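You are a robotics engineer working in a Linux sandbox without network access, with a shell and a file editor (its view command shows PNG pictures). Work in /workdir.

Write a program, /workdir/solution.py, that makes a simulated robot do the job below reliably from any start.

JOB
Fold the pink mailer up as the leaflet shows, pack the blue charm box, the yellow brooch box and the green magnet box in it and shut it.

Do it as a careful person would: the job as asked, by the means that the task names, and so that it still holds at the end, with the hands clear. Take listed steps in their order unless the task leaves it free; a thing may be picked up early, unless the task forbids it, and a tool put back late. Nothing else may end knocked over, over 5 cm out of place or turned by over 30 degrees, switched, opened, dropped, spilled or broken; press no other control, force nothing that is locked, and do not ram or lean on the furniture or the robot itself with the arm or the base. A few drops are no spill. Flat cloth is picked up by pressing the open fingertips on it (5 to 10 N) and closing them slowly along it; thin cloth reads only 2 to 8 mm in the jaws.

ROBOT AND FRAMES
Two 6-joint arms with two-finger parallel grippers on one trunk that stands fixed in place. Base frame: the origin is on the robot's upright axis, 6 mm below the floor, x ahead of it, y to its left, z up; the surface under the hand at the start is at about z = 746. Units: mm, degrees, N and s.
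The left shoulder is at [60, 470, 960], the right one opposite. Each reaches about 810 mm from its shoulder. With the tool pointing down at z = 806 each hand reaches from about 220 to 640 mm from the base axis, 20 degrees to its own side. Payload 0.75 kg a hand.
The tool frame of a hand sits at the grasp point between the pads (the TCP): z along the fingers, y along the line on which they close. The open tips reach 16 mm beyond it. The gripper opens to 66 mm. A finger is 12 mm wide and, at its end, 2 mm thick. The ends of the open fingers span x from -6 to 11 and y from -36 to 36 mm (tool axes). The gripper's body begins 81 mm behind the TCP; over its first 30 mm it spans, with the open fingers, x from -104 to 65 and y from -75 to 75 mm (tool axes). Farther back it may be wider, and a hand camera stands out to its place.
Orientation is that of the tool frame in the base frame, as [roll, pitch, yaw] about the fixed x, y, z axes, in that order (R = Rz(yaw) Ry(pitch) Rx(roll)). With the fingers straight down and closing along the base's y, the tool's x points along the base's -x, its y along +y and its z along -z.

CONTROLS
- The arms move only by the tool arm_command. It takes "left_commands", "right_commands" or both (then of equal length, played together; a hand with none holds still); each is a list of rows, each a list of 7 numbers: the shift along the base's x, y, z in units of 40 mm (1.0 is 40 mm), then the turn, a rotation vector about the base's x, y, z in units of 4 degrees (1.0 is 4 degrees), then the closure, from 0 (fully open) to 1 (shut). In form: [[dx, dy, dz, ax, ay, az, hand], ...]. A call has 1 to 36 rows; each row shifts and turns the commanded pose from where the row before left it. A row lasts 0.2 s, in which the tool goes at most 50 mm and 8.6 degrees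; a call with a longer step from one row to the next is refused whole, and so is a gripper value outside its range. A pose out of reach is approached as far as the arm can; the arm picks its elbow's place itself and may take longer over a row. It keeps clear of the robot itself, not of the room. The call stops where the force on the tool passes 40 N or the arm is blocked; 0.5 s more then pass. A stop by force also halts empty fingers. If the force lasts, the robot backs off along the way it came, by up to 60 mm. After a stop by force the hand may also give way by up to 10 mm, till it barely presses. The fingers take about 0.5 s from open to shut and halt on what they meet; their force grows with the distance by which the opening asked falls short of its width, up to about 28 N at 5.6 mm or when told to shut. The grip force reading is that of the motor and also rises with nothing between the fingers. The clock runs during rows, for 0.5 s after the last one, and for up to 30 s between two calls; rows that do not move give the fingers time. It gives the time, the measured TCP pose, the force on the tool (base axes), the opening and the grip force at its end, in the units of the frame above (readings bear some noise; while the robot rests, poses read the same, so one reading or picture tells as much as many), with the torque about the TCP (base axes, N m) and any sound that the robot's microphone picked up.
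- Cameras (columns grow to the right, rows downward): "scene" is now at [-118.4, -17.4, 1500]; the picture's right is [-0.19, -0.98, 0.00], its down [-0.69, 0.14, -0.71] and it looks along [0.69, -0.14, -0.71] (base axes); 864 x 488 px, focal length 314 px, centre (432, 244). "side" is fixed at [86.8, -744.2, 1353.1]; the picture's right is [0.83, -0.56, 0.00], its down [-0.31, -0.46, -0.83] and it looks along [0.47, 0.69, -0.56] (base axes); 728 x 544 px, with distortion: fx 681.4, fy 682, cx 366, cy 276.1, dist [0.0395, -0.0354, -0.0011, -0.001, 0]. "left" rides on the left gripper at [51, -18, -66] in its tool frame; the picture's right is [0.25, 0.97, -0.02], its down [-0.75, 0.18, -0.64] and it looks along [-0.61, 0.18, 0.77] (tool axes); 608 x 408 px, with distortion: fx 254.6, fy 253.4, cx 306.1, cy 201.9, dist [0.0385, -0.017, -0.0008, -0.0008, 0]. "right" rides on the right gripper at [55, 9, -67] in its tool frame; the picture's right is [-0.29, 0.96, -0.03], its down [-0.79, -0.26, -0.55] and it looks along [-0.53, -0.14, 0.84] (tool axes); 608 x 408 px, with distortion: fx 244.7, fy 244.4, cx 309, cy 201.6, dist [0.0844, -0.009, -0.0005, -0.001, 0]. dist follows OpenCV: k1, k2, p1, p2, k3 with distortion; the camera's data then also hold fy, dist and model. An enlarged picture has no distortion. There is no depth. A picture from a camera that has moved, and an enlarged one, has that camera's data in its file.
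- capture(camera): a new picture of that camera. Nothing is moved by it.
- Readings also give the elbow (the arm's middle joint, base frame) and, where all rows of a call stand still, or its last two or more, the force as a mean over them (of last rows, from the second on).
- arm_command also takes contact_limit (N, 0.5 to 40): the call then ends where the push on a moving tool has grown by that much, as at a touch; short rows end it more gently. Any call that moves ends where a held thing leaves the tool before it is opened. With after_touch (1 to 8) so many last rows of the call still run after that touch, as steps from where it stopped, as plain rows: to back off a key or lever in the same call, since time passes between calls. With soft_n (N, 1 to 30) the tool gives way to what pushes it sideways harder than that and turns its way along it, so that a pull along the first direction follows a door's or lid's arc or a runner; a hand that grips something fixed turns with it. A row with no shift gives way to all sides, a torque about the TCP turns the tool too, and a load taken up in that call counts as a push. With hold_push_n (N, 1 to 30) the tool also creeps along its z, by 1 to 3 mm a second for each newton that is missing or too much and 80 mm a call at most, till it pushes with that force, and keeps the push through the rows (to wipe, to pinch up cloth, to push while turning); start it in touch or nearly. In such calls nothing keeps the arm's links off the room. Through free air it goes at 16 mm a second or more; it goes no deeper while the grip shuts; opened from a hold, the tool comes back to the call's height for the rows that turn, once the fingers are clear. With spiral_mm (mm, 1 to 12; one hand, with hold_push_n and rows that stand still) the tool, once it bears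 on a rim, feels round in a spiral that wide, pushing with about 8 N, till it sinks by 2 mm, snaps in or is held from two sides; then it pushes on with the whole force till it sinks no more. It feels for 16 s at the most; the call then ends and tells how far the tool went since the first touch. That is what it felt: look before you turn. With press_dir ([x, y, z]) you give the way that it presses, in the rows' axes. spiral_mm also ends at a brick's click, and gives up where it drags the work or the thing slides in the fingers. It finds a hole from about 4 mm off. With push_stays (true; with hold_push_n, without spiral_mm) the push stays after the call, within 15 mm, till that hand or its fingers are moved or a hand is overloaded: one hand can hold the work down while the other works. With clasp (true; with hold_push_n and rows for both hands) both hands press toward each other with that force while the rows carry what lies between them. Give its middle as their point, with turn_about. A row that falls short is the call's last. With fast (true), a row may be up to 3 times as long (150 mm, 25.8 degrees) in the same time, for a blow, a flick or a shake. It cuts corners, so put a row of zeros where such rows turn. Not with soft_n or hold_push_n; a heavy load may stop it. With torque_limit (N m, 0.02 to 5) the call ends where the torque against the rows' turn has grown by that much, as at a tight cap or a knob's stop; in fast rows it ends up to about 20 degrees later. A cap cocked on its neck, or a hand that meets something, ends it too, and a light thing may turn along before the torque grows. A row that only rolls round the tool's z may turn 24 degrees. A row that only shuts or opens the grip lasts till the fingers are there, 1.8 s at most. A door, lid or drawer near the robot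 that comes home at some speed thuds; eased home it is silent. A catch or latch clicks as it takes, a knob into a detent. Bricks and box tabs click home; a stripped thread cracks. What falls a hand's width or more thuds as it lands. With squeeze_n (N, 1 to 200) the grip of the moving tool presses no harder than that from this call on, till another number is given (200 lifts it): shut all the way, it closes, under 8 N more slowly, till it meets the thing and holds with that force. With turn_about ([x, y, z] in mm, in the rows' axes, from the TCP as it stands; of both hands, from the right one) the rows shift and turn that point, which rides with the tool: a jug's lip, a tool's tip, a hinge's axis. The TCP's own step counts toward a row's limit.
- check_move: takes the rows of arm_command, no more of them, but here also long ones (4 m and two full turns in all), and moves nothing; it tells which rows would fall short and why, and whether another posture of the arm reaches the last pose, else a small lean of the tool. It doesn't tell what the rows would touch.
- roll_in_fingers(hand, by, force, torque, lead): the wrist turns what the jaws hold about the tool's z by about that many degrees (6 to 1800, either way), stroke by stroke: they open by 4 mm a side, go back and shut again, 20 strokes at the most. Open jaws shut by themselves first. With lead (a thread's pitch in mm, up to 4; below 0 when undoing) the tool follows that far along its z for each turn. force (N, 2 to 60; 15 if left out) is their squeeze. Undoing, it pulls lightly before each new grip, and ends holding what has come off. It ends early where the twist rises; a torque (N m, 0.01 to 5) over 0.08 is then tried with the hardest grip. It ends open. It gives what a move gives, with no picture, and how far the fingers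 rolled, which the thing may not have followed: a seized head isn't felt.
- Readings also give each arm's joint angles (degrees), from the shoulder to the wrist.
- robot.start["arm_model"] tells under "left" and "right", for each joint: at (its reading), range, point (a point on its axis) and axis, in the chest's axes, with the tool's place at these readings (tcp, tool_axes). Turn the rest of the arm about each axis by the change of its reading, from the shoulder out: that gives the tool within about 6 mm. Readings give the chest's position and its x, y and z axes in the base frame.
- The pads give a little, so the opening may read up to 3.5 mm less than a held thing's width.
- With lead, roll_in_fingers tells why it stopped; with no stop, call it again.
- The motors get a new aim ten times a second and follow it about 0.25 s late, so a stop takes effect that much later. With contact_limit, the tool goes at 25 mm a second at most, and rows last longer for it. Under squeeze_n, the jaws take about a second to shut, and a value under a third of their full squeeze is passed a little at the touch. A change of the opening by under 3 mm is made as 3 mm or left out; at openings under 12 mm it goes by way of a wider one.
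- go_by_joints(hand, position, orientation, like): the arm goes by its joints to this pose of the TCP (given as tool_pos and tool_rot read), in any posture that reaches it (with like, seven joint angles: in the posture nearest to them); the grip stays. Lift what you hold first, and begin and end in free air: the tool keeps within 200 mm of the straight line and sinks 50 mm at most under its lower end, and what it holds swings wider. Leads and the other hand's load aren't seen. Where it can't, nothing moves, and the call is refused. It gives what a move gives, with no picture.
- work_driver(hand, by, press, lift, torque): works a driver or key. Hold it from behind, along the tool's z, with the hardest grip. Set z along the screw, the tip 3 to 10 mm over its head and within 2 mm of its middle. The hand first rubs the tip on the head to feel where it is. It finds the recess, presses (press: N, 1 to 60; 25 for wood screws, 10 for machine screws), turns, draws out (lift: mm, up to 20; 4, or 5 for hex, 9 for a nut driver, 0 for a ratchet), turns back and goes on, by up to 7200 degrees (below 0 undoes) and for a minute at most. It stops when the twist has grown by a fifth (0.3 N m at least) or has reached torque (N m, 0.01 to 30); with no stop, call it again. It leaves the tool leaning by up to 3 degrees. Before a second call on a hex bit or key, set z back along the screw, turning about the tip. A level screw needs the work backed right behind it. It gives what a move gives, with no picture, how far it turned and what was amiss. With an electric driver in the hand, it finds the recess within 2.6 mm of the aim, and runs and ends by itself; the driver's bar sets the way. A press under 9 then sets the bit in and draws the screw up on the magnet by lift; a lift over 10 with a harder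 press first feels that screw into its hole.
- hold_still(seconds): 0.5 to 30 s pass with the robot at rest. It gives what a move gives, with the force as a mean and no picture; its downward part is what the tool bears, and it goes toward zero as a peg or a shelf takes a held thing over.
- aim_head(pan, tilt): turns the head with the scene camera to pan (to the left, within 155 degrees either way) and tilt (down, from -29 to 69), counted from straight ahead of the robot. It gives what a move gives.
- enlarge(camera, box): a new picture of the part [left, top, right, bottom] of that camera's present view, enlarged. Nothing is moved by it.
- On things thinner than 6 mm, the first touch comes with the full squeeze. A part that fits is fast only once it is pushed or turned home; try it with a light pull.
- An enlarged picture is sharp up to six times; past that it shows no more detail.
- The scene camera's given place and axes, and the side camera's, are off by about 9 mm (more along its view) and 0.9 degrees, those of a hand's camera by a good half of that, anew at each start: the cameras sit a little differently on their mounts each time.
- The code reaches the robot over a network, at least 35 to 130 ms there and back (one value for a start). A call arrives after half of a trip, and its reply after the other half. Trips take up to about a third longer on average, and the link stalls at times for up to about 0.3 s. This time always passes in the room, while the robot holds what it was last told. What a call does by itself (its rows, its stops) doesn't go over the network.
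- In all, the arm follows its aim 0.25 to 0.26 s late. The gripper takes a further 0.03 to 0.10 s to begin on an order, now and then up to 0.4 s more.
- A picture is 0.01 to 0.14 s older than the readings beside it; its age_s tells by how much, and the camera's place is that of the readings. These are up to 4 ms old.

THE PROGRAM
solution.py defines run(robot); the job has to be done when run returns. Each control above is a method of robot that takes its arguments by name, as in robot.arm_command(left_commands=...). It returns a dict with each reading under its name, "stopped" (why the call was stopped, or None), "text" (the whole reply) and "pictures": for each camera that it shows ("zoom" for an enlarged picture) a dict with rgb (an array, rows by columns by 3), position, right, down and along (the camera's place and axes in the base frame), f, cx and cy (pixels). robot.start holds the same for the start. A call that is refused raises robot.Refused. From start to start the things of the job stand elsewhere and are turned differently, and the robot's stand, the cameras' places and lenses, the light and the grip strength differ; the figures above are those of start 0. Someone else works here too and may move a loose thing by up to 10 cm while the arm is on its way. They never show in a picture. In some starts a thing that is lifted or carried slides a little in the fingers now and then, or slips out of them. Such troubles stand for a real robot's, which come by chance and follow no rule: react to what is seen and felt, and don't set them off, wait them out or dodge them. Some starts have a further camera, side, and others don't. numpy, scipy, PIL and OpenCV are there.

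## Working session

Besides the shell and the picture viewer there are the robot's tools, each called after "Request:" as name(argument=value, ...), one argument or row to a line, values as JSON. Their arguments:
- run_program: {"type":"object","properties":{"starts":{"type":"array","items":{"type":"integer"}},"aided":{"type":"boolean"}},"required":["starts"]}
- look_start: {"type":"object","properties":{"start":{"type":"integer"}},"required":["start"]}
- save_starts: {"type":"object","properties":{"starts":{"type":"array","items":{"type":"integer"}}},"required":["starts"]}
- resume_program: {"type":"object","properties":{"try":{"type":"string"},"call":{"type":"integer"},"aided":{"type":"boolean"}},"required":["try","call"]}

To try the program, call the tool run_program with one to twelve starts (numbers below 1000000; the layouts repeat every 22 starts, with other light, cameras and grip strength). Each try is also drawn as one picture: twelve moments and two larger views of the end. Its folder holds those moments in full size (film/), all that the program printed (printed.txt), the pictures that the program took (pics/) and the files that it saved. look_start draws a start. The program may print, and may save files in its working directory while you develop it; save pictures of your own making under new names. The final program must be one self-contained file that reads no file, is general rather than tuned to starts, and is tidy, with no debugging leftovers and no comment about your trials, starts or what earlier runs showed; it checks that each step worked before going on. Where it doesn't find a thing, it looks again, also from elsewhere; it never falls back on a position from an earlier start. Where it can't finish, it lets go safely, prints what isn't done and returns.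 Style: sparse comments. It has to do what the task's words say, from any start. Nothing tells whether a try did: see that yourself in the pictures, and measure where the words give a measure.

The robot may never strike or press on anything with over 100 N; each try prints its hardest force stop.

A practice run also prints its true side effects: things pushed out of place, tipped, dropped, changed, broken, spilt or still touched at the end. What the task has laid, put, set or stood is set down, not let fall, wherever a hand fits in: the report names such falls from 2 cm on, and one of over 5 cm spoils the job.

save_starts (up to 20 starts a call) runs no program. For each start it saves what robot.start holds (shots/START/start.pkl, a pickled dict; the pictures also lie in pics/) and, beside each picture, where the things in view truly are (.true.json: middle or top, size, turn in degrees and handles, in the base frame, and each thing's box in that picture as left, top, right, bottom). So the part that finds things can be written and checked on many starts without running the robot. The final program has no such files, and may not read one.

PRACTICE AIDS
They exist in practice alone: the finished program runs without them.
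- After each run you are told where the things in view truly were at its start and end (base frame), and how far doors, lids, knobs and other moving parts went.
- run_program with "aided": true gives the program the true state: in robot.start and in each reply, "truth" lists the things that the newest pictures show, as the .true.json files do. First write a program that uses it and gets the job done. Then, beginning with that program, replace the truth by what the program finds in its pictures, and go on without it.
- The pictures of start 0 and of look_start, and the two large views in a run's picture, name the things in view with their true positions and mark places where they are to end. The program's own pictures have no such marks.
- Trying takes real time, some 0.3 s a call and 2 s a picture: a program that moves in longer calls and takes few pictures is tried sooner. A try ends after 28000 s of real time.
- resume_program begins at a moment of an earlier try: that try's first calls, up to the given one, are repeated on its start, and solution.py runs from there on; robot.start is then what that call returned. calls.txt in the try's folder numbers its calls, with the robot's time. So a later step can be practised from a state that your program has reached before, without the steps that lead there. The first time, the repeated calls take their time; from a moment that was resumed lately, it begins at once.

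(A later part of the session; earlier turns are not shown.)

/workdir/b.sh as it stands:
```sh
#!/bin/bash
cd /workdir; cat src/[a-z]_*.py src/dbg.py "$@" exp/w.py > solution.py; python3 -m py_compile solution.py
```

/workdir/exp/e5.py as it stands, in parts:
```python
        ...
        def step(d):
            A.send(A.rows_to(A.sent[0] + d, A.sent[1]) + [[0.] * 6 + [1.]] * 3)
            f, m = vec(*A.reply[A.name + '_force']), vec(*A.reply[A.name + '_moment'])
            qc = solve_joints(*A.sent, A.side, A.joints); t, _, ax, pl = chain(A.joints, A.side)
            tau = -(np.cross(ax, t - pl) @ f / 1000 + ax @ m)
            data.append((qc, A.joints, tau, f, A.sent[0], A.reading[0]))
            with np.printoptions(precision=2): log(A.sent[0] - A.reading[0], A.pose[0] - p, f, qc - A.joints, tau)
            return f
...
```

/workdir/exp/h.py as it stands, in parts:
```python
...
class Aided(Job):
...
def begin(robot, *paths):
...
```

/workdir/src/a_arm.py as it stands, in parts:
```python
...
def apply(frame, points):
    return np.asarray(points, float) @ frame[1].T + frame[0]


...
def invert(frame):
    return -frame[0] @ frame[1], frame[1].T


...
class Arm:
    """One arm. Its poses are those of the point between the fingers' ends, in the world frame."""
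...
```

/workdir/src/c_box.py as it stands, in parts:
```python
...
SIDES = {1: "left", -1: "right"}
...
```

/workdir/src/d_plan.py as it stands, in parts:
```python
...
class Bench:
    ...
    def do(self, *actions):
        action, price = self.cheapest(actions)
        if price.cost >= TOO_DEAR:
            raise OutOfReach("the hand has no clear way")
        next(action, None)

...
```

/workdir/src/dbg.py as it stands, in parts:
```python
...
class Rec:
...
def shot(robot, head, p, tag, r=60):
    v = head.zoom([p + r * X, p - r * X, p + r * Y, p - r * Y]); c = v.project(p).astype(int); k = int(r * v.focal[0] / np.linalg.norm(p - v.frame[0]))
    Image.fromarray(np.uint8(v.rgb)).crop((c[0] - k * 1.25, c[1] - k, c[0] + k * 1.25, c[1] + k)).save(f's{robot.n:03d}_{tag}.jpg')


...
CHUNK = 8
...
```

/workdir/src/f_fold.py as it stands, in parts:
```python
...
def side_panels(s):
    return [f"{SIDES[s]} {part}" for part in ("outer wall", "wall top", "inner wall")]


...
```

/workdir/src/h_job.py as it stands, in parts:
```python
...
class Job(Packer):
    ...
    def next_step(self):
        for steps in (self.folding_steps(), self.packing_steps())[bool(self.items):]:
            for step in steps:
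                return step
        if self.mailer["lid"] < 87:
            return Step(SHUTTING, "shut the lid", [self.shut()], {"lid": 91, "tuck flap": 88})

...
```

```bash
cd /workdir && cat src/dbg.py exp/w.py; sed -n '/^class Servo/,$p' src/a_arm.py
```

```text
import pickle, os, time, faulthandler
_WD = open("watchdog.txt", "a")
from PIL import Image
np.set_printoptions(precision=1, suppress=True, linewidth=200)
_T0 = time.time()
def log(*a):
    with open('log.txt', 'a') as f: print(*[round(float(v), 2) if isinstance(v, (float, np.floating)) else v for v in a], file=f)
class Rec:
    def __init__(s, robot): s._r = robot; s.start = robot.start; s.Refused = robot.Refused; s.n = 0; s.T = {}; s.t = 0; s.note(robot.start)
    def note(s, r):
        s.t = r.get('time', s.t)
        for t in r.get('truth') or []: s.T[t['name'].replace('pink mailer ', '')] = dict(t, n=s.n)
    def __getattr__(s, k):
        def f(**kw):
            faulthandler.dump_traceback_later(1200, exit=True, file=_WD)
            if time.time() - _T0 > 14000: log('WATCHDOG'); raise SystemExit
            s.n += 1; r = getattr(s._r, k)(**kw); s.note(r)
            if k == 'arm_command':
                x = [l for l in r['text'].split('\n') if not l.startswith(('time', 'left_', 'left joints allow', 'right_', 'right joints allow', 'chest', 'head', 'stops so'))]
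                if x: log('   !', s.n, str(x)[:130])
            return r
        return f
SH = {'front wall': 'F', 'back wall': 'B', 'lid': 'lid', 'tuck flap': 'tuck'}
for _s in ('left', 'right'):
    for _a, _b in (('front ear', 'fe'), ('back ear', 'be'), ('outer wall', 'o'), ('wall top', 't'), ('inner wall', 'i'), ('lid wing', 'w')): SH[_s + ' ' + _a] = _s[0].upper() + _b
def truth(robot):
    T = robot.T
    if 'pink mailer' not in T: return ''
    m = T['pink mailer']
    return f"M{[int(v) for v in m['centre']]} y{m['yaw']+90:.0f} t{m['tilt']} " + ' '.join(f"{b}={T[a]['now']:.0f}{'' if T[a]['n']==robot.n else '?'}" for a, b in SH.items() if a in T and abs(T[a]['now']) > .5)
class _P(pickle.Pickler):
    def persistent_id(s, o):
        if isinstance(o, Rec): return 'robot'
        if isinstance(o, type) and o.__module__ == Rec.__module__: return o.__name__
def save(robot, name, obj):
    n = robot.n + getattr(Rec, 'base', 0)
    with open(f'{name}.pkl', 'wb') as f: _P(f).dump((n, obj))
    log('CHECKPOINT', name, os.path.basename(os.getcwd()), 'call', n, 't', robot.t, 'real', round(time.time() - _T0))
def restore(robot, path):
    u = pickle.Unpickler(open(f'/workdir/runs/{path}.pkl', 'rb')); u.persistent_load = lambda k: robot if k == 'robot' else globals()[k]
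    Rec.base, obj = u.load(); return obj
def snap(robot, side, p, r, tag):
    px = side.project(np.array(p)); k = r * side.focal[0] / np.linalg.norm(p - side.frame[0]); k = np.clip(k, 60, 360); s = vec(k, k * .747) * 2; c = np.clip(px - s / 2, 0, side.size - s)
    im = robot.enlarge(camera='side', box=[float(v) for v in (*c, *c + s)])['pictures']['zoom']['rgb']
    Image.fromarray(im).save(f's{robot.n:03d}_{tag}.jpg')


Arm.push = np.zeros(3)
def shot(robot, head, p, tag, r=60):
    v = head.zoom([p + r * X, p - r * X, p + r * Y, p - r * Y]); c = v.project(p).astype(int); k = int(r * v.focal[0] / np.linalg.norm(p - v.frame[0]))
    Image.fromarray(np.uint8(v.rgb)).crop((c[0] - k * 1.25, c[1] - k, c[0] + k * 1.25, c[1] + k)).save(f's{robot.n:03d}_{tag}.jpg')


VERB = 1
def log_plan(b, arm, keys, picks, costs):
    def why(k, i):
        w = way_of(k, i); q = arm.inverse(w.p, w.R); sh = b.crowding(arm, q, k.gap, b.surroundings(arm, k.mailer)); n = sh.argmax()
        j = np.minimum(q - JOINT_LOW, JOINT_HIGH - q).argmin()
        if joint_margin(q) <= 0 or awkwardness(q) > sh.max() ** 2: return f"q{j + 1}={q[j]:.0f}"
        c = arm_balls(arm, q, k.gap)[0][n]
        return (['fing'] * 48 + ['rail'] * 7 + ['motor', 'mount', 'mount', 'cam', 'wrist', 'wrist'] + ['fore'] * 3)[n] + '(%.0f,%.0f,%.0f)' % tuple(c)
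    worst = int(np.argmax(costs)); n = len(keys); sel = sorted(set(np.linspace(0, n - 1, min(n, 7)).astype(int)) | {worst})
    if VERB or max(costs) > 150: log('   plan', arm.name[0], ' '.join(f"{np.degrees(np.arccos(-keys[t].R[picks[t]][2, 2])):.0f}@{bearing(-keys[t].R[picks[t]][1, 2], -keys[t].R[picks[t]][0, 2]):.0f}" + (f":{costs[t]:.0f}" if costs[t] > 25 else '') + (f"[{t}/{n} {why(keys[t], picks[t])}]" if t == worst and costs[t] > 40 else '') for t in sel))
def log_travel(b, arm, steps, gap, tree):
    w = b.crowding(arm, steps, gap, tree, 14).max(-1)
    if w.max() > 8: log('   travel short', np.int_([w[0], w.max(), w[-1]]), w.argmax(), len(w))
def show(m):
    return f"({m.place[0][0]:.0f},{m.place[0][1]:.0f}{',z%.0f' % m.place[0][2] if m.place[0][2] > 1 else ''}) y{m.heading:.0f} " + ' '.join(f"{b}={m[a]:.0f}" for a, b in SH.items() if abs(m[a]) > 1.5)
CHUNK = 8
Arm.squeeze = 200
Arm.clicks = 0
Bench.spare = 0; Job.last = None; Arm.wary = 0
_show=show
def show(m): return re.sub(r' ([LR](fe|be|o)|F|B)=(8[89]|9[012])\b| [LR]t=80 [LR]i=(99|100)','',_show(m))
SQ, SLACK, RC = 10, 6, 7
EDGE = 79
FOLLOW = 1
LAST = []

_run = run
def run(robot):
    import traceback
    try: _run(robot)
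    except Exception: log(''.join(l for l in traceback.format_exc().splitlines(True) if not set(l.strip()) <= set('~^'))[-900:])
class Servo:
    """Learns how far the soft joints trail their command, and leads them by that much."""

    def __init__(self, side):
        self.side = side
        # the command's offset (6), the joints' dead bands (6), their sag (5), the band's growth with load
        self.state = np.r_[np.zeros(6), 0.16, 0.65, 0.45, 0.12, 0.2, 0.2, -0.2, -0.12, 0, 0, 0, 0.06]
        self.cov = np.diag(np.r_[4, 4, 6, 1, 1, 1, 0.07, 0.25, 0.15, 0.1, 0.1, 0.1,
                                 0.08, 0.08, 0.5, 0.5, 1, 0.02] ** 2)

    def terms(self, q, sense):
        """Maps the state to the lead of the TCP's position and orientation."""
        p, R, axes, places = chain(q, self.side)
        J = np.r_[np.radians(np.cross(axes, p - places)).T, axes.T]
        load = np.zeros(6)
        for mass, centre, n in ((0.8, 0.35 * places[1] + 0.65 * places[2], 2), (0.7, places[2:4].mean(0), 3),
                                (0.75, places[3] + R @ [-20, 0, 100], 6)):
            load[:n] -= 0.00981 * mass * np.cross(axes, centre - places)[:n, 2]
        offset = np.eye(6)
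        offset[3:, 3:] = R
        return np.c_[offset, J * sense, (J * load)[:, 1:], J[:, 1] * sense[1] * abs(load[1])]

    def command(self, q, sense):
        p, R = chain(q, self.side)[:2]
        lead = self.terms(q, sense) @ self.state
        return p + lead[:3], turn(lead[3:]) @ R

    def give(self, q, push):
        """How far the joints yield when the fingers' ends push with this force."""
        p, R, axes, places = chain(q, self.side)
        return np.degrees(np.cross(axes, (p + R @ TIP)[..., None, :] - places) @ push / 1000 / STIFFNESS)

    def drift(self, mm):
        self.cov[:6, :6] += np.diag([mm ** 2] * 3 + [(mm / 7) ** 2] * 3)

    def learn(self, q, sense, reached):
        p, R = chain(q, self.side)[:2]
        H = self.terms(q, sense)
        miss = np.r_[p - reached[0], rotvec(R @ reached[1].T)]
        self.drift(max(0, np.linalg.norm(miss[:3]) - 9, 7 * np.linalg.norm(miss[3:]) - 20))
        gain = self.cov @ H.T @ np.linalg.inv(H @ self.cov @ H.T + np.diag([0.7, 0.7, 1.0] + [0.06] * 3))
        self.state += gain @ miss
        self.cov -= gain @ H @ self.cov


class Arm:
    """One arm. Its poses are those of the point between the fingers' ends, in the world frame."""

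    def __init__(self, robot, name):
        self.robot, self.name = robot, name
        self.side = 1 if name == "right" else -1
        self.base = (-TABLE, np.eye(3))
        self.zeros = np.zeros(6)
        self.mount = self.wide = self.partner = None
        self.servo = Servo(self.side)
        self.note(robot.start)
        self.goal, self.sense = self.joints.copy(), np.zeros(6)
        self.sent = self.servo.command(self.goal, self.sense)
        self.gap, self.squeeze, self.push = OPEN, 200, np.zeros(3)
        self.clicks, self.wary, self.loaded = 0, 0, None

    def note(self, reply):
        self.reply = reply
        self.reading = (vec(*reply[self.name + "_tool_pos"]),
                        Rotation.from_euler("xyz", reply[self.name + "_tool_rot"], degrees=True).as_matrix())
        self.joints = solve_joints(*self.reading, self.side, np.delete(reply[self.name + "_joint angles"], 2))
        self.width = reply[self.name + "_grip_width"]

    def forward(self, q):
        p, R = chain(q + self.zeros, self.side)[:2]
        return compose(self.base, (p + R @ TIP, R))

    def inverse(self, p, R, near=None):
        p, R = compose(invert(self.base), (p - R @ TIP, R))
        return solve_joints(p, R, self.side, near) - self.zeros

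    @property
    def pose(self):
        return self.forward(self.joints)

    @property
    def aim(self):
        return self.forward(self.goal)

    @property
    def shoulder(self):
        return apply(self.base, vec(60, -470 * self.side, 960))

    def trace(self, path, q):
        """Joint angles, opening and push in small steps along a list of Way."""
        extra = np.r_[self.gap, self.push]
        steps = [np.r_[q, extra]]
        p0, R0 = self.forward(q)
        for p, R, gap, push in path:
            swing, new = rotvec(R @ R0.T), np.r_[extra[0] if gap is None else gap, push]
            n = int(max(np.linalg.norm(p - p0) / 8, np.linalg.norm(swing) / 3)) + 1
            for t in np.arange(1, n + 1) / n:
                q = self.inverse(p0 + (p - p0) * t, turn(swing * t) @ R0, q)
                steps.append(np.r_[q, extra + (new - extra) * t])
            p0, R0, extra = p, R, new
        return np.array(steps)

    def move(self, path, speed=60, free=False):
        """Follows a path; free says that it ends in the air."""
        steps = self.trace(path, self.goal)
        if joint_margin(steps[1:, :6]).min() < -1.5:
            raise OutOfReach(f"the {self.name} arm cannot follow its path")
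        self.play(steps, speed, free)

    def play(self, steps, speed, free):
        points, R = map(np.array, zip(*map(self.forward, steps[:, :6])))
        change = np.abs(np.diff(steps, axis=0))
        spans = np.max([np.linalg.norm(np.diff(points, axis=0), axis=1) / speed,
                        np.linalg.norm(rotvec(R[1:] @ np.swapaxes(R[:-1], 1, 2)), axis=1) / 39,
                        change[:, :6].max(axis=1) / min(34.0, 10 + speed / 3),
                        change[:, 6] / 60, change[:, 7:].max(axis=1) / 15], axis=0) + 1e-6
        clock = np.r_[0, np.cumsum(spans)]
        n = int(clock[-1] / 0.2) + 3
        pace = np.minimum(1, np.minimum(np.arange(1, n + 1) / 2, (np.arange(n, 0, -1) - 0.6) / 3))
        commands, last = [], self.goal + self.servo.give(self.goal, self.push)
        for t in np.cumsum(pace) / pace.sum() * clock[-1]:
            step = vec(*(np.interp(t, clock, column) for column in steps.T))
            self.goal, self.push = step[:6], step[7:]
            gap = 0 if step[6] < 4 else OPEN if step[6] > OPEN - 3.2 else step[6]
            if abs(gap - self.gap) > 3.1:
                self.gap = gap
            q = self.goal + self.servo.give(self.goal, self.push)
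            self.sense, last = np.clip(self.sense + (q - last) / 0.06, -1, 1), q
            commands.append((*self.servo.command(q, self.sense), self.gap))
        self.send(commands + commands[-1:])
        self.goal = solve_joints(*chain(self.goal, self.side)[:2], self.side, self.joints)
        if free:
            self.servo.learn(self.goal, self.sense, self.reading)

    def row_to(self, p, R, gap):
        shift, swing = p - self.sent[0], rotvec(R @ self.sent[1].T)
        share = 1 / max(1, np.linalg.norm(shift) / 48, np.linalg.norm(swing) / 8.4)
        self.sent = (self.sent[0] + shift * share, turn(swing * share) @ self.sent[1])
        return np.r_[shift * share / 40, swing * share / 4, np.clip(1 - gap / OPEN, 0, 1)].tolist()

    def send(self, commands):
        while commands:
            count = -(-len(commands) // (len(commands) // 36 + 1))
            rows = [self.row_to(*command) for command in commands[:count]]
            self.note(self.robot.arm_command(**{self.name + "_commands": rows}, squeeze_n=self.squeeze))
            self.clicks += self.reply["text"].count("click")
            self.servo.drift(20 if "out of reach" in self.reply["text"] else 0.5)
            why = self.reply["stopped"]
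            if "robot's body" in self.reply["text"]:
                why, self.wary = "held back by the robot's body", self.wary + 8
            if why:
                count = int((re.findall(r"row (\d+)", why) or [count])[0])
                log('   stop', self.reply['left_force'], self.reply['right_force'])
                self.partner.follow_stop(self.reply)
                self.sent = self.servo.command(self.joints, np.zeros(6))
                self.servo.drift(8)
                if "left the tool" not in why or commands[count - 1][2] == 0:
                    self.goal, self.gap = self.joints.copy(), commands[count - 1][2]
                    self.sense, self.push = np.zeros(6), np.zeros(3)
                    raise Trouble(f"the {self.name} arm was {why}")
            commands = commands[count:]

    def follow_stop(self, reply):
        """A stop of the other arm may have taken away this one's push, too; if so, builds it up again."""
        self.note(reply)
        self.servo.drift(6)
        if self.push.any() and reply[self.name + "_force"][2] < -0.5 * self.push[2]:
            way = Way(*self.aim, push=self.push)
            self.sent, self.push = self.servo.command(self.joints, np.zeros(6)), np.zeros(3)
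            self.move([way])

    def grip(self, gap):
        self.gap = gap
        self.send([(*self.sent, gap)] * 2)

    def shift(self, by, speed=60, free=True):
        p, R = self.aim
        return self.move([Way(p + by, R)], speed, free)

    def swing(self, p, R, gap=None, q=None):
        """Goes through free air by the joints, raised where that way would sag."""
        q = self.inverse(p, R) if q is None else q
        if joint_margin(q) < -1.5:
            raise OutOfReach(f"the {self.name} arm cannot reach its aim")
        start = self.aim[0]
        steps = np.linspace(np.r_[self.goal, self.gap, self.push], np.r_[q, self.gap if gap is None else gap, 0, 0, 0], 30)
        for step, on_line in zip(steps[1:], np.linspace(start, p, 30)[1:]):
            for _ in range(4):
                tcp, _, axes, places = chain(step[:6], self.side)
                J = np.radians(np.cross(axes[:3], tcp - places[:3])).T
                step[:3] += np.linalg.solve(J.T @ J + 0.3 * np.eye(3), J.T @ (on_line - self.forward(step[:6])[0]))
                step[:3] = np.clip(step[:3], JOINT_LOW[:3] - 1.5, JOINT_HIGH[:3] + 1.5)
        self.play(steps, 180, True)

    def park(self):
        self.swing(vec(330, -500 * self.side, 300), DOWN, OPEN)
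```

```bash
cd /workdir && cat > exp/e2.py <<'E'
def wlog(*a):
    with open('w.txt', 'a') as f: print(*[round(float(v), 1) if isinstance(v, (float, np.floating)) else v for v in a], file=f)
WATCH = {}
_note, _move = Arm.note, Arm.move
def note(arm, reply):
    _note(arm, reply)
    if WATCH and arm is WATCH['j'].right and 'arm_model' not in reply and WATCH['j'].robot.T:
        j = WATCH['j']; R = j.robot
        p, Q = arm.pose; t = apply(invert(j.mailer.place), [p + s * Q[:, 1] * (arm.width + 1) / 2 for s in (1, -1)])
        t = t[np.argsort(np.abs(t[:, 1]))][:, 1:] if WATCH['roll'] else t[np.argsort(t[:, 0])]
        wlog(R.n, np.int_(np.round(t.ravel())), arm.width, np.int_(reply['right_force']), [round(R.T.get(n, {}).get('now', 0)) if R.T.get(n, {}).get('n') == R.n else None for n in WATCH['names']], np.int_(R.T['pink mailer']['centre']), R.T['pink mailer']['tilt'], 'click' * reply['text'].count('click'))
def move(arm, path, speed=60, free=False):
    path = list(path)
    if WATCH.get('slow') and len(path) > 4:
        for i, w in enumerate(path):
            _move(arm, [w], speed)
            if WATCH['slow'] > 1 and i % 2: shot(arm.robot, WATCH['j'].head, WATCH['j'].mailer.place[0] + 90 * Z, 'k', 150)
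    else: _move(arm, path, speed, free)
Arm.note, Arm.move = note, move
class Watched(Aided):
    def advance(s, step):
        WATCH.clear()
        if step.name.startswith('roll'):
            d = -1 if 'right' in step.name else 1
            WATCH.update(j=s, roll=1, names=side_panels(d) + ['front wall', 'back wall', SIDES[d] + ' front ear', SIDES[d] + ' back ear'])
        if step.name.startswith('shut'): WATCH.update(j=s, roll=0, names=['lid', 'tuck flap', 'left lid wing', 'right lid wing', 'front wall', 'back wall'], slow=2 * (s.tries[step.name] == 1))
        if WATCH: wlog('>', step.name)
        if s.tries['shut the lid'] > 1: raise SystemExit
        super().advance(step)
_real = run
def run(robot):
    global Job, CHUNK, VERB; VERB = 0; CHUNK = 99
    if robot.start['time'] < 1:
        Job = Watched; Aided.side = None
        return _real(Rec(robot))
    VERB = 1; experiment(robot)
E
cat > exp/x.py <<'E'
def experiment(robot):
    j = begin(robot, '097_start80/c580')
    WATCH.update(j=j, roll=0, names=['lid', 'tuck flap', 'left lid wing', 'right lid wing', 'front wall', 'back wall'], slow=2)
    j.do(*j.next_step().actions)
E
./b.sh exp/h.py exp/e2.py exp/x.py
```

```text
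(no output)
```

Request:
run_program(
  starts=[80,75,77,84,89,88,92,93,94,100,101],
  aided=true,
)

```text
start 80: the program ran to its end; ended at 1529 s after 570 calls; force stops 0; side effects: none; picture: runs/098_start80/film.png
truly, at the start (base frame, mm): pink mailer middle [378.0, -296.0, 742.0], turned -74.0 degrees; blue charm box middle [304.0, 39.0, 754.0], turned 95.0 degrees; pink mailer inside top [382.0, -295.0, 744.0], turned -74.0 degrees; yellow brooch box middle [471.0, -40.0, 754.0], turned -19.0 degrees; green magnet box middle [392.0, 29.0, 754.0], turned 7.0 degrees; white order tray middle [390.0, 4.0, 747.0], turned -107.0 degrees; pink mailer front wall middle [294.0, -321.0, 742.0], turned to 0.0 degrees (shut 90.0, open 0.0); pink mailer right outer wall middle [413.0, -416.0, 742.0], turned to -0.0 degrees (shut 90.0, open 0.0); pink mailer right front ear middle [327.0, -431.0, 742.0], turned to -0.0 degrees (shut 90.0, open 0.0); pink mailer back wall middle [463.0, -272.0, 742.0], turned to -0.0 degrees (shut 90.0, open 0.0); pink mailer left inner wall middle [324.0, -110.0, 742.0], turned to 0.0 degrees (shut 90.0, open 0.0); pink mailer right wall top middle [422.0, -450.0, 742.0], turned to 0.0 degrees (shut 90.0, open 0.0); pink mailer right back ear middle [493.0, -383.0, 742.0], turned to 0.0 degrees (shut 90.0, open 0.0); pink mailer left wall top middle [333.0, -143.0, 742.0], turned to 0.0 degrees (shut 90.0, open 0.0); pink mailer left outer wall middle [343.0, -176.0, 742.0], turned to -0.0 degrees (shut 90.0, open 0.0); pink mailer left front ear middle [263.0, -210.0, 742.0], turned to -0.0 degrees (shut 90.0, open 0.0)
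truly, at the end (base frame, mm): pink mailer middle [446.0, -190.0, 742.0], turned 108.0 degrees; blue charm box middle [461.0, -238.0, 753.0], turned 19.0 degrees; pink mailer inside top [442.0, -191.0, 744.0], turned 108.0 degrees; yellow brooch box middle [425.0, -143.0, 753.0], turned 16.0 degrees; green magnet box middle [442.0, -191.0, 753.0], turned 19.0 degrees; pink mailer left wall top middle [475.0, -275.0, 806.0], turned to 79.9 degrees (shut 90.0, open 0.0); pink mailer left back ear middle [445.0, -285.0, 772.0], turned to 89.5 degrees (shut 90.0, open 0.0); pink mailer left lid wing middle [471.0, -268.0, 780.0], turned to 89.1 degrees (shut 90.0, open 0.0); pink mailer left outer wall middle [476.0, -279.0, 774.0], turned to 89.6 degrees (shut 90.0, open 0.0); pink mailer left inner wall middle [473.0, -272.0, 775.0], turned to 99.4 degrees (shut 90.0, open 0.0); pink mailer back wall middle [393.0, -207.0, 774.0], turned to 90.9 degrees (shut 90.0, open 0.0); pink mailer left front ear middle [505.0, -265.0, 773.0], turned to 89.5 degrees (shut 90.0, open 0.0); pink mailer lid middle [446.0, -190.0, 803.0], turned to 91.5 degrees (shut 90.0, open 0.0); round doll plinth middle [569.0, 368.0, 799.0], turned -90.0 degrees; white petticoat middle [600.0, 518.0, 757.0], turned -90.0 degrees; pink doll bodice middle [523.0, 248.0, 766.0], turned -90.0 degrees
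truly, parts that move: pink mailer front wall turns from 90 (shut) to 0 (open) degrees: 0 at the start, -0.1 to 147.6 on the way, 89.4 at the end; pink mailer right outer wall turns from 90 (shut) to 0 (open) degrees: -0 at the start, -0 to 90.4 on the way, 89.6 at the end; pink mailer right front ear turns from 90 (shut) to 0 (open) degrees: -0 at the start, -26.8 to 151.6 on the way, 89.5 at the end; pink mailer back wall turns from 90 (shut) to 0 (open) degrees: -0 at the start, -0.4 to 92 on the way, 90.9 at the end; pink mailer left inner wall turns from 90 (shut) to 0 (open) degrees: 0 at the start, 0 to 102.6 on the way, 99.4 at the end; pink mailer right wall top turns from 90 (shut) to 0 (open) degrees: 0 at the start, -0.3 to 95.7 on the way, 94.7 at the end; pink mailer right back ear turns from 90 (shut) to 0 (open) degrees: 0 at the start, -78.5 to 156.4 on the way, 89.5 at the end; pink mailer left wall top turns from 90 (shut) to 0 (open) degrees: 0 at the start, -0.4 to 98.1 on the way, 79.9 at the end
Setback: the blue charm box has moved
The mailer is folded, packed and shut.

start 75: the program ran to its end; ended at 1465 s after 574 calls; force stops 0; side effects: none; picture: runs/098_start75/film.png
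truly, at the start (base frame, mm): pink mailer middle [449.0, -196.0, 747.0], turned -124.0 degrees; blue charm box middle [423.0, 126.0, 759.0], turned -150.0 degrees; pink mailer inside top [453.0, -198.0, 749.0], turned -124.0 degrees; yellow brooch box middle [387.0, 268.0, 759.0], turned -67.0 degrees; green magnet box middle [423.0, 197.0, 759.0], turned 13.0 degrees; white order tray middle [409.0, 194.0, 752.0], turned -154.0 degrees; pink mailer front wall middle [377.0, -147.0, 747.0], turned to 0.0 degrees (shut 90.0, open 0.0); pink mailer right front ear middle [313.0, -243.0, 747.0], turned to -0.0 degrees (shut 90.0, open 0.0); apple doll arm middle [559.0, 314.0, 768.0], turned -89.0 degrees; pink mailer right outer wall middle [380.0, -300.0, 747.0], turned to -0.0 degrees (shut 90.0, open 0.0); pink mailer left front ear middle [441.0, -52.0, 747.0], turned to -0.0 degrees (shut 90.0, open 0.0); pink mailer right wall top middle [360.0, -329.0, 747.0], turned to 0.0 degrees (shut 90.0, open 0.0); red hat flower middle [635.0, 266.0, 763.0], turned -89.0 degrees; pink mailer right inner wall middle [341.0, -357.0, 747.0], turned to 0.0 degrees (shut 90.0, open 0.0); pink mailer left outer wall middle [519.0, -92.0, 747.0], turned to -0.0 degrees (shut 90.0, open 0.0); pink doll bodice middle [570.0, 391.0, 772.0], turned -89.0 degrees
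truly, at the end (base frame, mm): pink mailer middle [410.0, -141.0, 747.0], turned 104.0 degrees; blue charm box middle [421.0, -194.0, 758.0], turned -165.0 degrees; pink mailer inside top [406.0, -142.0, 749.0], turned 104.0 degrees; yellow brooch box middle [410.0, -142.0, 758.0], turned -166.0 degrees; green magnet box middle [395.0, -92.0, 758.0], turned 13.0 degrees; pink mailer left wall top middle [432.0, -229.0, 811.0], turned to 80.1 degrees (shut 90.0, open 0.0); pink mailer left back ear middle [402.0, -236.0, 777.0], turned to 89.5 degrees (shut 90.0, open 0.0); pink mailer left outer wall middle [433.0, -232.0, 779.0], turned to 89.6 degrees (shut 90.0, open 0.0); pink mailer left lid wing middle [429.0, -221.0, 785.0], turned to 89.1 degrees (shut 90.0, open 0.0); pink mailer left inner wall middle [431.0, -225.0, 780.0], turned to 99.1 degrees (shut 90.0, open 0.0); pink mailer left front ear middle [463.0, -221.0, 778.0], turned to 89.5 degrees (shut 90.0, open 0.0); pink doll bodice middle [570.0, 391.0, 772.0], turned -89.0 degrees; round doll plinth middle [611.0, 508.0, 804.0], turned -89.0 degrees; apple doll arm middle [559.0, 314.0, 768.0], turned -89.0 degrees; pink mailer back wall middle [356.0, -155.0, 779.0], turned to 90.9 degrees (shut 90.0, open 0.0); pink mailer lid middle [409.0, -142.0, 808.0], turned to 91.4 degrees (shut 90.0, open 0.0)
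truly, parts that move: pink mailer front wall turns from 90 (shut) to 0 (open) degrees: 0 at the start, -0.1 to 147.2 on the way, 89.5 at the end; pink mailer right front ear turns from 90 (shut) to 0 (open) degrees: -0 at the start, -25.6 to 151.9 on the way, 89.5 at the end; pink mailer right outer wall turns from 90 (shut) to 0 (open) degrees: -0 at the start, -0.1 to 90.4 on the way, 89.6 at the end; pink mailer left front ear turns from 90 (shut) to 0 (open) degrees: -0 at the start, -25.6 to 151.4 on the way, 89.5 at the end; pink mailer right wall top turns from 90 (shut) to 0 (open) degrees: 0 at the start, -0.3 to 98.5 on the way, 94.8 at the end; pink mailer right inner wall turns from 90 (shut) to 0 (open) degrees: 0 at the start, -0.1 to 100.6 on the way, 84.5 at the end; pink mailer left outer wall turns from 90 (shut) to 0 (open) degrees: -0 at the start, -9.3 to 90.4 on the way, 89.6 at the end; pink mailer back wall turns from 90 (shut) to 0 (open) degrees: -0 at the start, -0.4 to 91.8 on the way, 90.9 at the end
Setback: the blue charm box has moved
The mailer is folded, packed and shut.

start 77: the program ran to its end; ended at 1658 s after 645 calls; force stops 0; side effects: none; picture: runs/098_start77/film.png
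truly, at the start (base frame, mm): pink mailer middle [408.0, -236.0, 742.0], turned -84.0 degrees; blue charm box middle [378.0, 71.0, 753.0], turned 121.0 degrees; pink mailer inside top [412.0, -236.0, 743.0], turned -84.0 degrees; yellow brooch box middle [367.0, 228.0, 753.0], turned -158.0 degrees; green magnet box middle [357.0, 153.0, 753.0], turned -171.0 degrees; pink mailer left front ear middle [310.0, -131.0, 742.0], turned to -0.0 degrees (shut 90.0, open 0.0); pink mailer front wall middle [320.0, -245.0, 742.0], turned to 0.0 degrees (shut 90.0, open 0.0); pink mailer left outer wall middle [395.0, -112.0, 742.0], turned to -0.0 degrees (shut 90.0, open 0.0); pink mailer left wall top middle [391.0, -77.0, 742.0], turned to 0.0 degrees (shut 90.0, open 0.0); pink mailer left inner wall middle [388.0, -43.0, 742.0], turned to 0.0 degrees (shut 90.0, open 0.0); white order tray middle [373.0, 149.0, 746.0], turned 176.0 degrees; pink mailer left back ear middle [482.0, -113.0, 742.0], turned to 0.0 degrees (shut 90.0, open 0.0); pink mailer right front ear middle [333.0, -359.0, 742.0], turned to -0.0 degrees (shut 90.0, open 0.0); pink mailer back wall middle [495.0, -227.0, 742.0], turned to -0.0 degrees (shut 90.0, open 0.0); pink mailer right outer wall middle [420.0, -360.0, 742.0], turned to -0.0 degrees (shut 90.0, open 0.0); pink mailer right wall top middle [424.0, -395.0, 742.0], turned to 0.0 degrees (shut 90.0, open 0.0)
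truly, at the end (base frame, mm): pink mailer middle [410.0, -124.0, 742.0], turned 115.0 degrees; blue charm box middle [429.0, -169.0, 752.0], turned -158.0 degrees; pink mailer inside top [407.0, -126.0, 743.0], turned 115.0 degrees; yellow brooch box middle [409.0, -125.0, 752.0], turned 24.0 degrees; green magnet box middle [386.0, -75.0, 752.0], turned 25.0 degrees; round doll plinth middle [540.0, 452.0, 800.0], turned -84.0 degrees; pink doll bodice middle [507.0, 325.0, 767.0], turned -84.0 degrees; pink mailer left wall top middle [448.0, -206.0, 806.0], turned to 80.3 degrees (shut 90.0, open 0.0); pink mailer left back ear middle [420.0, -219.0, 772.0], turned to 89.5 degrees (shut 90.0, open 0.0); white petticoat middle [553.0, 608.0, 757.0], turned -84.0 degrees; doll work board middle [575.0, 456.0, 751.0], turned -84.0 degrees; pink mailer left outer wall middle [449.0, -209.0, 774.0], turned to 89.6 degrees (shut 90.0, open 0.0); pink mailer left lid wing middle [444.0, -199.0, 780.0], turned to 89.1 degrees (shut 90.0, open 0.0); pink mailer left inner wall middle [446.0, -203.0, 775.0], turned to 99.0 degrees (shut 90.0, open 0.0); plain doll arm middle [565.0, 340.0, 760.0], turned -84.0 degrees; apple doll arm middle [503.0, 243.0, 763.0], turned -84.0 degrees
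truly, parts that move: pink mailer left front ear turns from 90 (shut) to 0 (open) degrees: -0 at the start, -27.8 to 150.9 on the way, 89.5 at the end; pink mailer front wall turns from 90 (shut) to 0 (open) degrees: 0 at the start, 0 to 148.1 on the way, 89.4 at the end; pink mailer left outer wall turns from 90 (shut) to 0 (open) degrees: -0 at the start, -10.5 to 90.4 on the way, 89.6 at the end; pink mailer left wall top turns from 90 (shut) to 0 (open) degrees: 0 at the start, -0.4 to 98.1 on the way, 80.3 at the end; pink mailer left inner wall turns from 90 (shut) to 0 (open) degrees: 0 at the start, 0 to 110.2 on the way, 99 at the end; pink mailer left back ear turns from 90 (shut) to 0 (open) degrees: 0 at the start, -58.7 to 153 on the way, 89.5 at the end; pink mailer right front ear turns from 90 (shut) to 0 (open) degrees: -0 at the start, -27.8 to 151.5 on the way, 89.5 at the end; pink mailer back wall turns from 90 (shut) to 0 (open) degrees: -0 at the start, -0.7 to 91.9 on the way, 90.9 at the end
The mailer is folded, packed and shut.

start 84: the program ran to its end; ended at 1667 s after 635 calls; force stops 2, the hardest at 40 N; side effects: none; picture: runs/098_start84/film.png
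truly, at the start (base frame, mm): pink mailer middle [384.0, -320.0, 732.0], turned -117.0 degrees; blue charm box middle [340.0, 68.0, 744.0], turned -77.0 degrees; pink mailer inside top [387.0, -321.0, 734.0], turned -117.0 degrees; yellow brooch box middle [398.0, 66.0, 744.0], turned 100.0 degrees; green magnet box middle [471.0, 61.0, 744.0], turned 107.0 degrees; pink mailer front wall middle [305.0, -280.0, 732.0], turned to 0.0 degrees (shut 90.0, open 0.0); pink mailer right front ear middle [255.0, -384.0, 732.0], turned to -0.0 degrees (shut 90.0, open 0.0); pink mailer right outer wall middle [328.0, -431.0, 732.0], turned to -0.0 degrees (shut 90.0, open 0.0); pink mailer left front ear middle [358.0, -178.0, 732.0], turned to -0.0 degrees (shut 90.0, open 0.0); pink mailer back wall middle [463.0, -359.0, 732.0], turned to -0.0 degrees (shut 90.0, open 0.0); pink mailer left outer wall middle [440.0, -208.0, 732.0], turned to -0.0 degrees (shut 90.0, open 0.0); pink mailer right wall top middle [312.0, -462.0, 732.0], turned to 0.0 degrees (shut 90.0, open 0.0); white order tray middle [409.0, 61.0, 737.0], turned -96.0 degrees; pink mailer right back ear middle [410.0, -461.0, 732.0], turned to 0.0 degrees (shut 90.0, open 0.0); pink mailer left wall top middle [455.0, -177.0, 732.0], turned to 0.0 degrees (shut 90.0, open 0.0); pink mailer right inner wall middle [297.0, -493.0, 732.0], turned to 0.0 degrees (shut 90.0, open 0.0)
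truly, at the end (base frame, mm): pink mailer middle [396.0, -136.0, 732.0], turned 103.0 degrees; blue charm box middle [403.0, -189.0, 743.0], turned 8.0 degrees; pink mailer inside top [393.0, -137.0, 734.0], turned 103.0 degrees; yellow brooch box middle [379.0, -83.0, 743.0], turned -162.0 degrees; green magnet box middle [395.0, -137.0, 743.0], turned 13.0 degrees; pink mailer left wall top middle [417.0, -224.0, 796.0], turned to 80.2 degrees (shut 90.0, open 0.0); pink mailer left back ear middle [387.0, -231.0, 762.0], turned to 89.5 degrees (shut 90.0, open 0.0); pink mailer left outer wall middle [418.0, -227.0, 764.0], turned to 89.6 degrees (shut 90.0, open 0.0); pink mailer left lid wing middle [414.0, -217.0, 770.0], turned to 89.1 degrees (shut 90.0, open 0.0); pink mailer left inner wall middle [416.0, -220.0, 765.0], turned to 99.0 degrees (shut 90.0, open 0.0); pink mailer left front ear middle [448.0, -217.0, 763.0], turned to 89.5 degrees (shut 90.0, open 0.0); round doll plinth middle [592.0, 413.0, 789.0], turned -89.0 degrees; pink mailer lid middle [396.0, -136.0, 793.0], turned to 91.4 degrees (shut 90.0, open 0.0); pink mailer back wall middle [342.0, -149.0, 764.0], turned to 90.9 degrees (shut 90.0, open 0.0); pink doll bodice middle [550.0, 298.0, 757.0], turned -89.0 degrees; white petticoat middle [619.0, 556.0, 746.0], turned -89.0 degrees
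truly, parts that move: pink mailer front wall turns from 90 (shut) to 0 (open) degrees: 0 at the start, 0 to 148.4 on the way, 89.4 at the end; pink mailer right front ear turns from 90 (shut) to 0 (open) degrees: -0 at the start, -27.8 to 150.2 on the way, 89.5 at the end; pink mailer right outer wall turns from 90 (shut) to 0 (open) degrees: -0 at the start, -0 to 90.4 on the way, 89.6 at the end; pink mailer left front ear turns from 90 (shut) to 0 (open) degrees: -0 at the start, -27.8 to 150.6 on the way, 89.5 at the end; pink mailer back wall turns from 90 (shut) to 0 (open) degrees: -0 at the start, -0.4 to 91.9 on the way, 90.9 at the end; pink mailer left outer wall turns from 90 (shut) to 0 (open) degrees: -0 at the start, -5.1 to 90.4 on the way, 89.6 at the end; pink mailer right wall top turns from 90 (shut) to 0 (open) degrees: 0 at the start, -0.3 to 98.7 on the way, 94.6 at the end; pink mailer right back ear turns from 90 (shut) to 0 (open) degrees: 0 at the start, -74.8 to 153.8 on the way, 89.5 at the end
Setback: the right arm was stopped in row 9 (right hand): the force on the tool passed its limit at 40 N (the readings are from after the stop); the commanded pose is now the measured one
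Setback: the right arm was stopped in row 2 (right hand): the force on the tool passed its limit at 40 N (the readings are from after the stop); the commanded pose is now the measured one
The mailer is folded, packed and shut.

start 89: the program ran to its end; ended at 1705 s after 649 calls; force stops 0; side effects: none; picture: runs/098_start89/film.png
truly, at the start (base frame, mm): pink mailer middle [328.0, -200.0, 740.0], turned -97.0 degrees; blue charm box middle [357.0, 235.0, 751.0], turned 132.0 degrees; pink mailer inside top [332.0, -200.0, 741.0], turned -97.0 degrees; yellow brooch box middle [285.0, 113.0, 751.0], turned 52.0 degrees; green magnet box middle [322.0, 180.0, 751.0], turned 125.0 degrees; pink mailer left outer wall middle [343.0, -76.0, 740.0], turned to -0.0 degrees (shut 90.0, open 0.0); pink mailer left wall top middle [347.0, -41.0, 740.0], turned to 0.0 degrees (shut 90.0, open 0.0); pink mailer left front ear middle [255.0, -75.0, 740.0], turned to -0.0 degrees (shut 90.0, open 0.0); pink mailer left back ear middle [428.0, -96.0, 740.0], turned to 0.0 degrees (shut 90.0, open 0.0); pink mailer front wall middle [241.0, -189.0, 740.0], turned to 0.0 degrees (shut 90.0, open 0.0); pink mailer back wall middle [415.0, -210.0, 740.0], turned to -0.0 degrees (shut 90.0, open 0.0); pink mailer left inner wall middle [351.0, -7.0, 740.0], turned to 0.0 degrees (shut 90.0, open 0.0); white order tray middle [328.0, 162.0, 744.0], turned 147.0 degrees; pink mailer left lid wing middle [514.0, -116.0, 740.0], turned to 0.0 degrees (shut 90.0, open 0.0); pink mailer right outer wall middle [313.0, -324.0, 740.0], turned to -0.0 degrees (shut 90.0, open 0.0); pink mailer lid middle [501.0, -221.0, 740.0], turned to -0.0 degrees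 (shut 90.0, open 0.0)
truly, at the end (base frame, mm): pink mailer middle [409.0, -153.0, 740.0], turned 103.0 degrees; blue charm box middle [406.0, -154.0, 750.0], turned -167.0 degrees; pink mailer inside top [405.0, -154.0, 741.0], turned 103.0 degrees; yellow brooch box middle [412.0, -207.0, 750.0], turned -171.0 degrees; green magnet box middle [397.0, -104.0, 750.0], turned -170.0 degrees; pink mailer left wall top middle [429.0, -241.0, 803.0], turned to 79.7 degrees (shut 90.0, open 0.0); round doll plinth middle [541.0, 462.0, 796.0], turned -89.0 degrees; pink doll bodice middle [500.0, 348.0, 764.0], turned -89.0 degrees; pink mailer left back ear middle [399.0, -247.0, 769.0], turned to 89.5 degrees (shut 90.0, open 0.0); pink mailer left outer wall middle [430.0, -244.0, 771.0], turned to 89.6 degrees (shut 90.0, open 0.0); pink mailer left lid wing middle [426.0, -233.0, 777.0], turned to 89.1 degrees (shut 90.0, open 0.0); pink mailer left inner wall middle [428.0, -237.0, 773.0], turned to 99.5 degrees (shut 90.0, open 0.0); doll work board middle [574.0, 462.0, 748.0], turned -89.0 degrees; pink mailer left front ear middle [460.0, -234.0, 770.0], turned to 89.5 degrees (shut 90.0, open 0.0); plain doll arm middle [554.0, 356.0, 756.0], turned -89.0 degrees; apple doll arm middle [488.0, 273.0, 760.0], turned -89.0 degrees
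truly, parts that move: pink mailer left outer wall turns from 90 (shut) to 0 (open) degrees: -0 at the start, -6.6 to 90.3 on the way, 89.6 at the end; pink mailer left wall top turns from 90 (shut) to 0 (open) degrees: 0 at the start, -2.5 to 98.3 on the way, 79.7 at the end; pink mailer left front ear turns from 90 (shut) to 0 (open) degrees: -0 at the start, -41.1 to 151 on the way, 89.5 at the end; pink mailer left back ear turns from 90 (shut) to 0 (open) degrees: 0 at the start, -71.7 to 152.2 on the way, 89.5 at the end; pink mailer front wall turns from 90 (shut) to 0 (open) degrees: 0 at the start, 0 to 151.7 on the way, 89.4 at the end; pink mailer back wall turns from 90 (shut) to 0 (open) degrees: -0 at the start, -1.8 to 93.7 on the way, 90.9 at the end; pink mailer left inner wall turns from 90 (shut) to 0 (open) degrees: 0 at the start, 0 to 110 on the way, 99.5 at the end; pink mailer left lid wing turns from 90 (shut) to 0 (open) degrees: 0 at the start, 0 to 147.3 on the way, 89.1 at the end
Setback: the edge of the front wall cannot be felt
The mailer is folded, packed and shut.

start 88: the program ran to its end; ended at 1367 s after 535 calls; force stops 0; side effects: none; picture: runs/098_start88/film.png
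truly, at the start (base frame, mm): pink mailer middle [407.0, -212.0, 747.0], turned -87.0 degrees; blue charm box middle [514.0, 93.0, 759.0], turned -51.0 degrees; pink mailer inside top [411.0, -212.0, 749.0], turned -87.0 degrees; yellow brooch box middle [340.0, 71.0, 759.0], turned -22.0 degrees; green magnet box middle [420.0, 90.0, 759.0], turned 131.0 degrees; white order tray middle [423.0, 79.0, 752.0], turned -85.0 degrees; pink mailer front wall middle [320.0, -217.0, 747.0], turned to 0.0 degrees (shut 90.0, open 0.0); pink mailer left inner wall middle [397.0, -18.0, 747.0], turned to 0.0 degrees (shut 90.0, open 0.0); pink mailer right front ear middle [327.0, -331.0, 747.0], turned to -0.0 degrees (shut 90.0, open 0.0); pink mailer right outer wall middle [414.0, -337.0, 747.0], turned to -0.0 degrees (shut 90.0, open 0.0); pink mailer left front ear middle [314.0, -102.0, 747.0], turned to -0.0 degrees (shut 90.0, open 0.0); pink mailer left wall top middle [399.0, -52.0, 747.0], turned to 0.0 degrees (shut 90.0, open 0.0); pink mailer back wall middle [495.0, -207.0, 747.0], turned to -0.0 degrees (shut 90.0, open 0.0); pink mailer left outer wall middle [400.0, -87.0, 747.0], turned to -0.0 degrees (shut 90.0, open 0.0); pink mailer right wall top middle [416.0, -372.0, 747.0], turned to 0.0 degrees (shut 90.0, open 0.0); pink mailer right back ear middle [500.0, -322.0, 747.0], turned to 0.0 degrees (shut 90.0, open 0.0)
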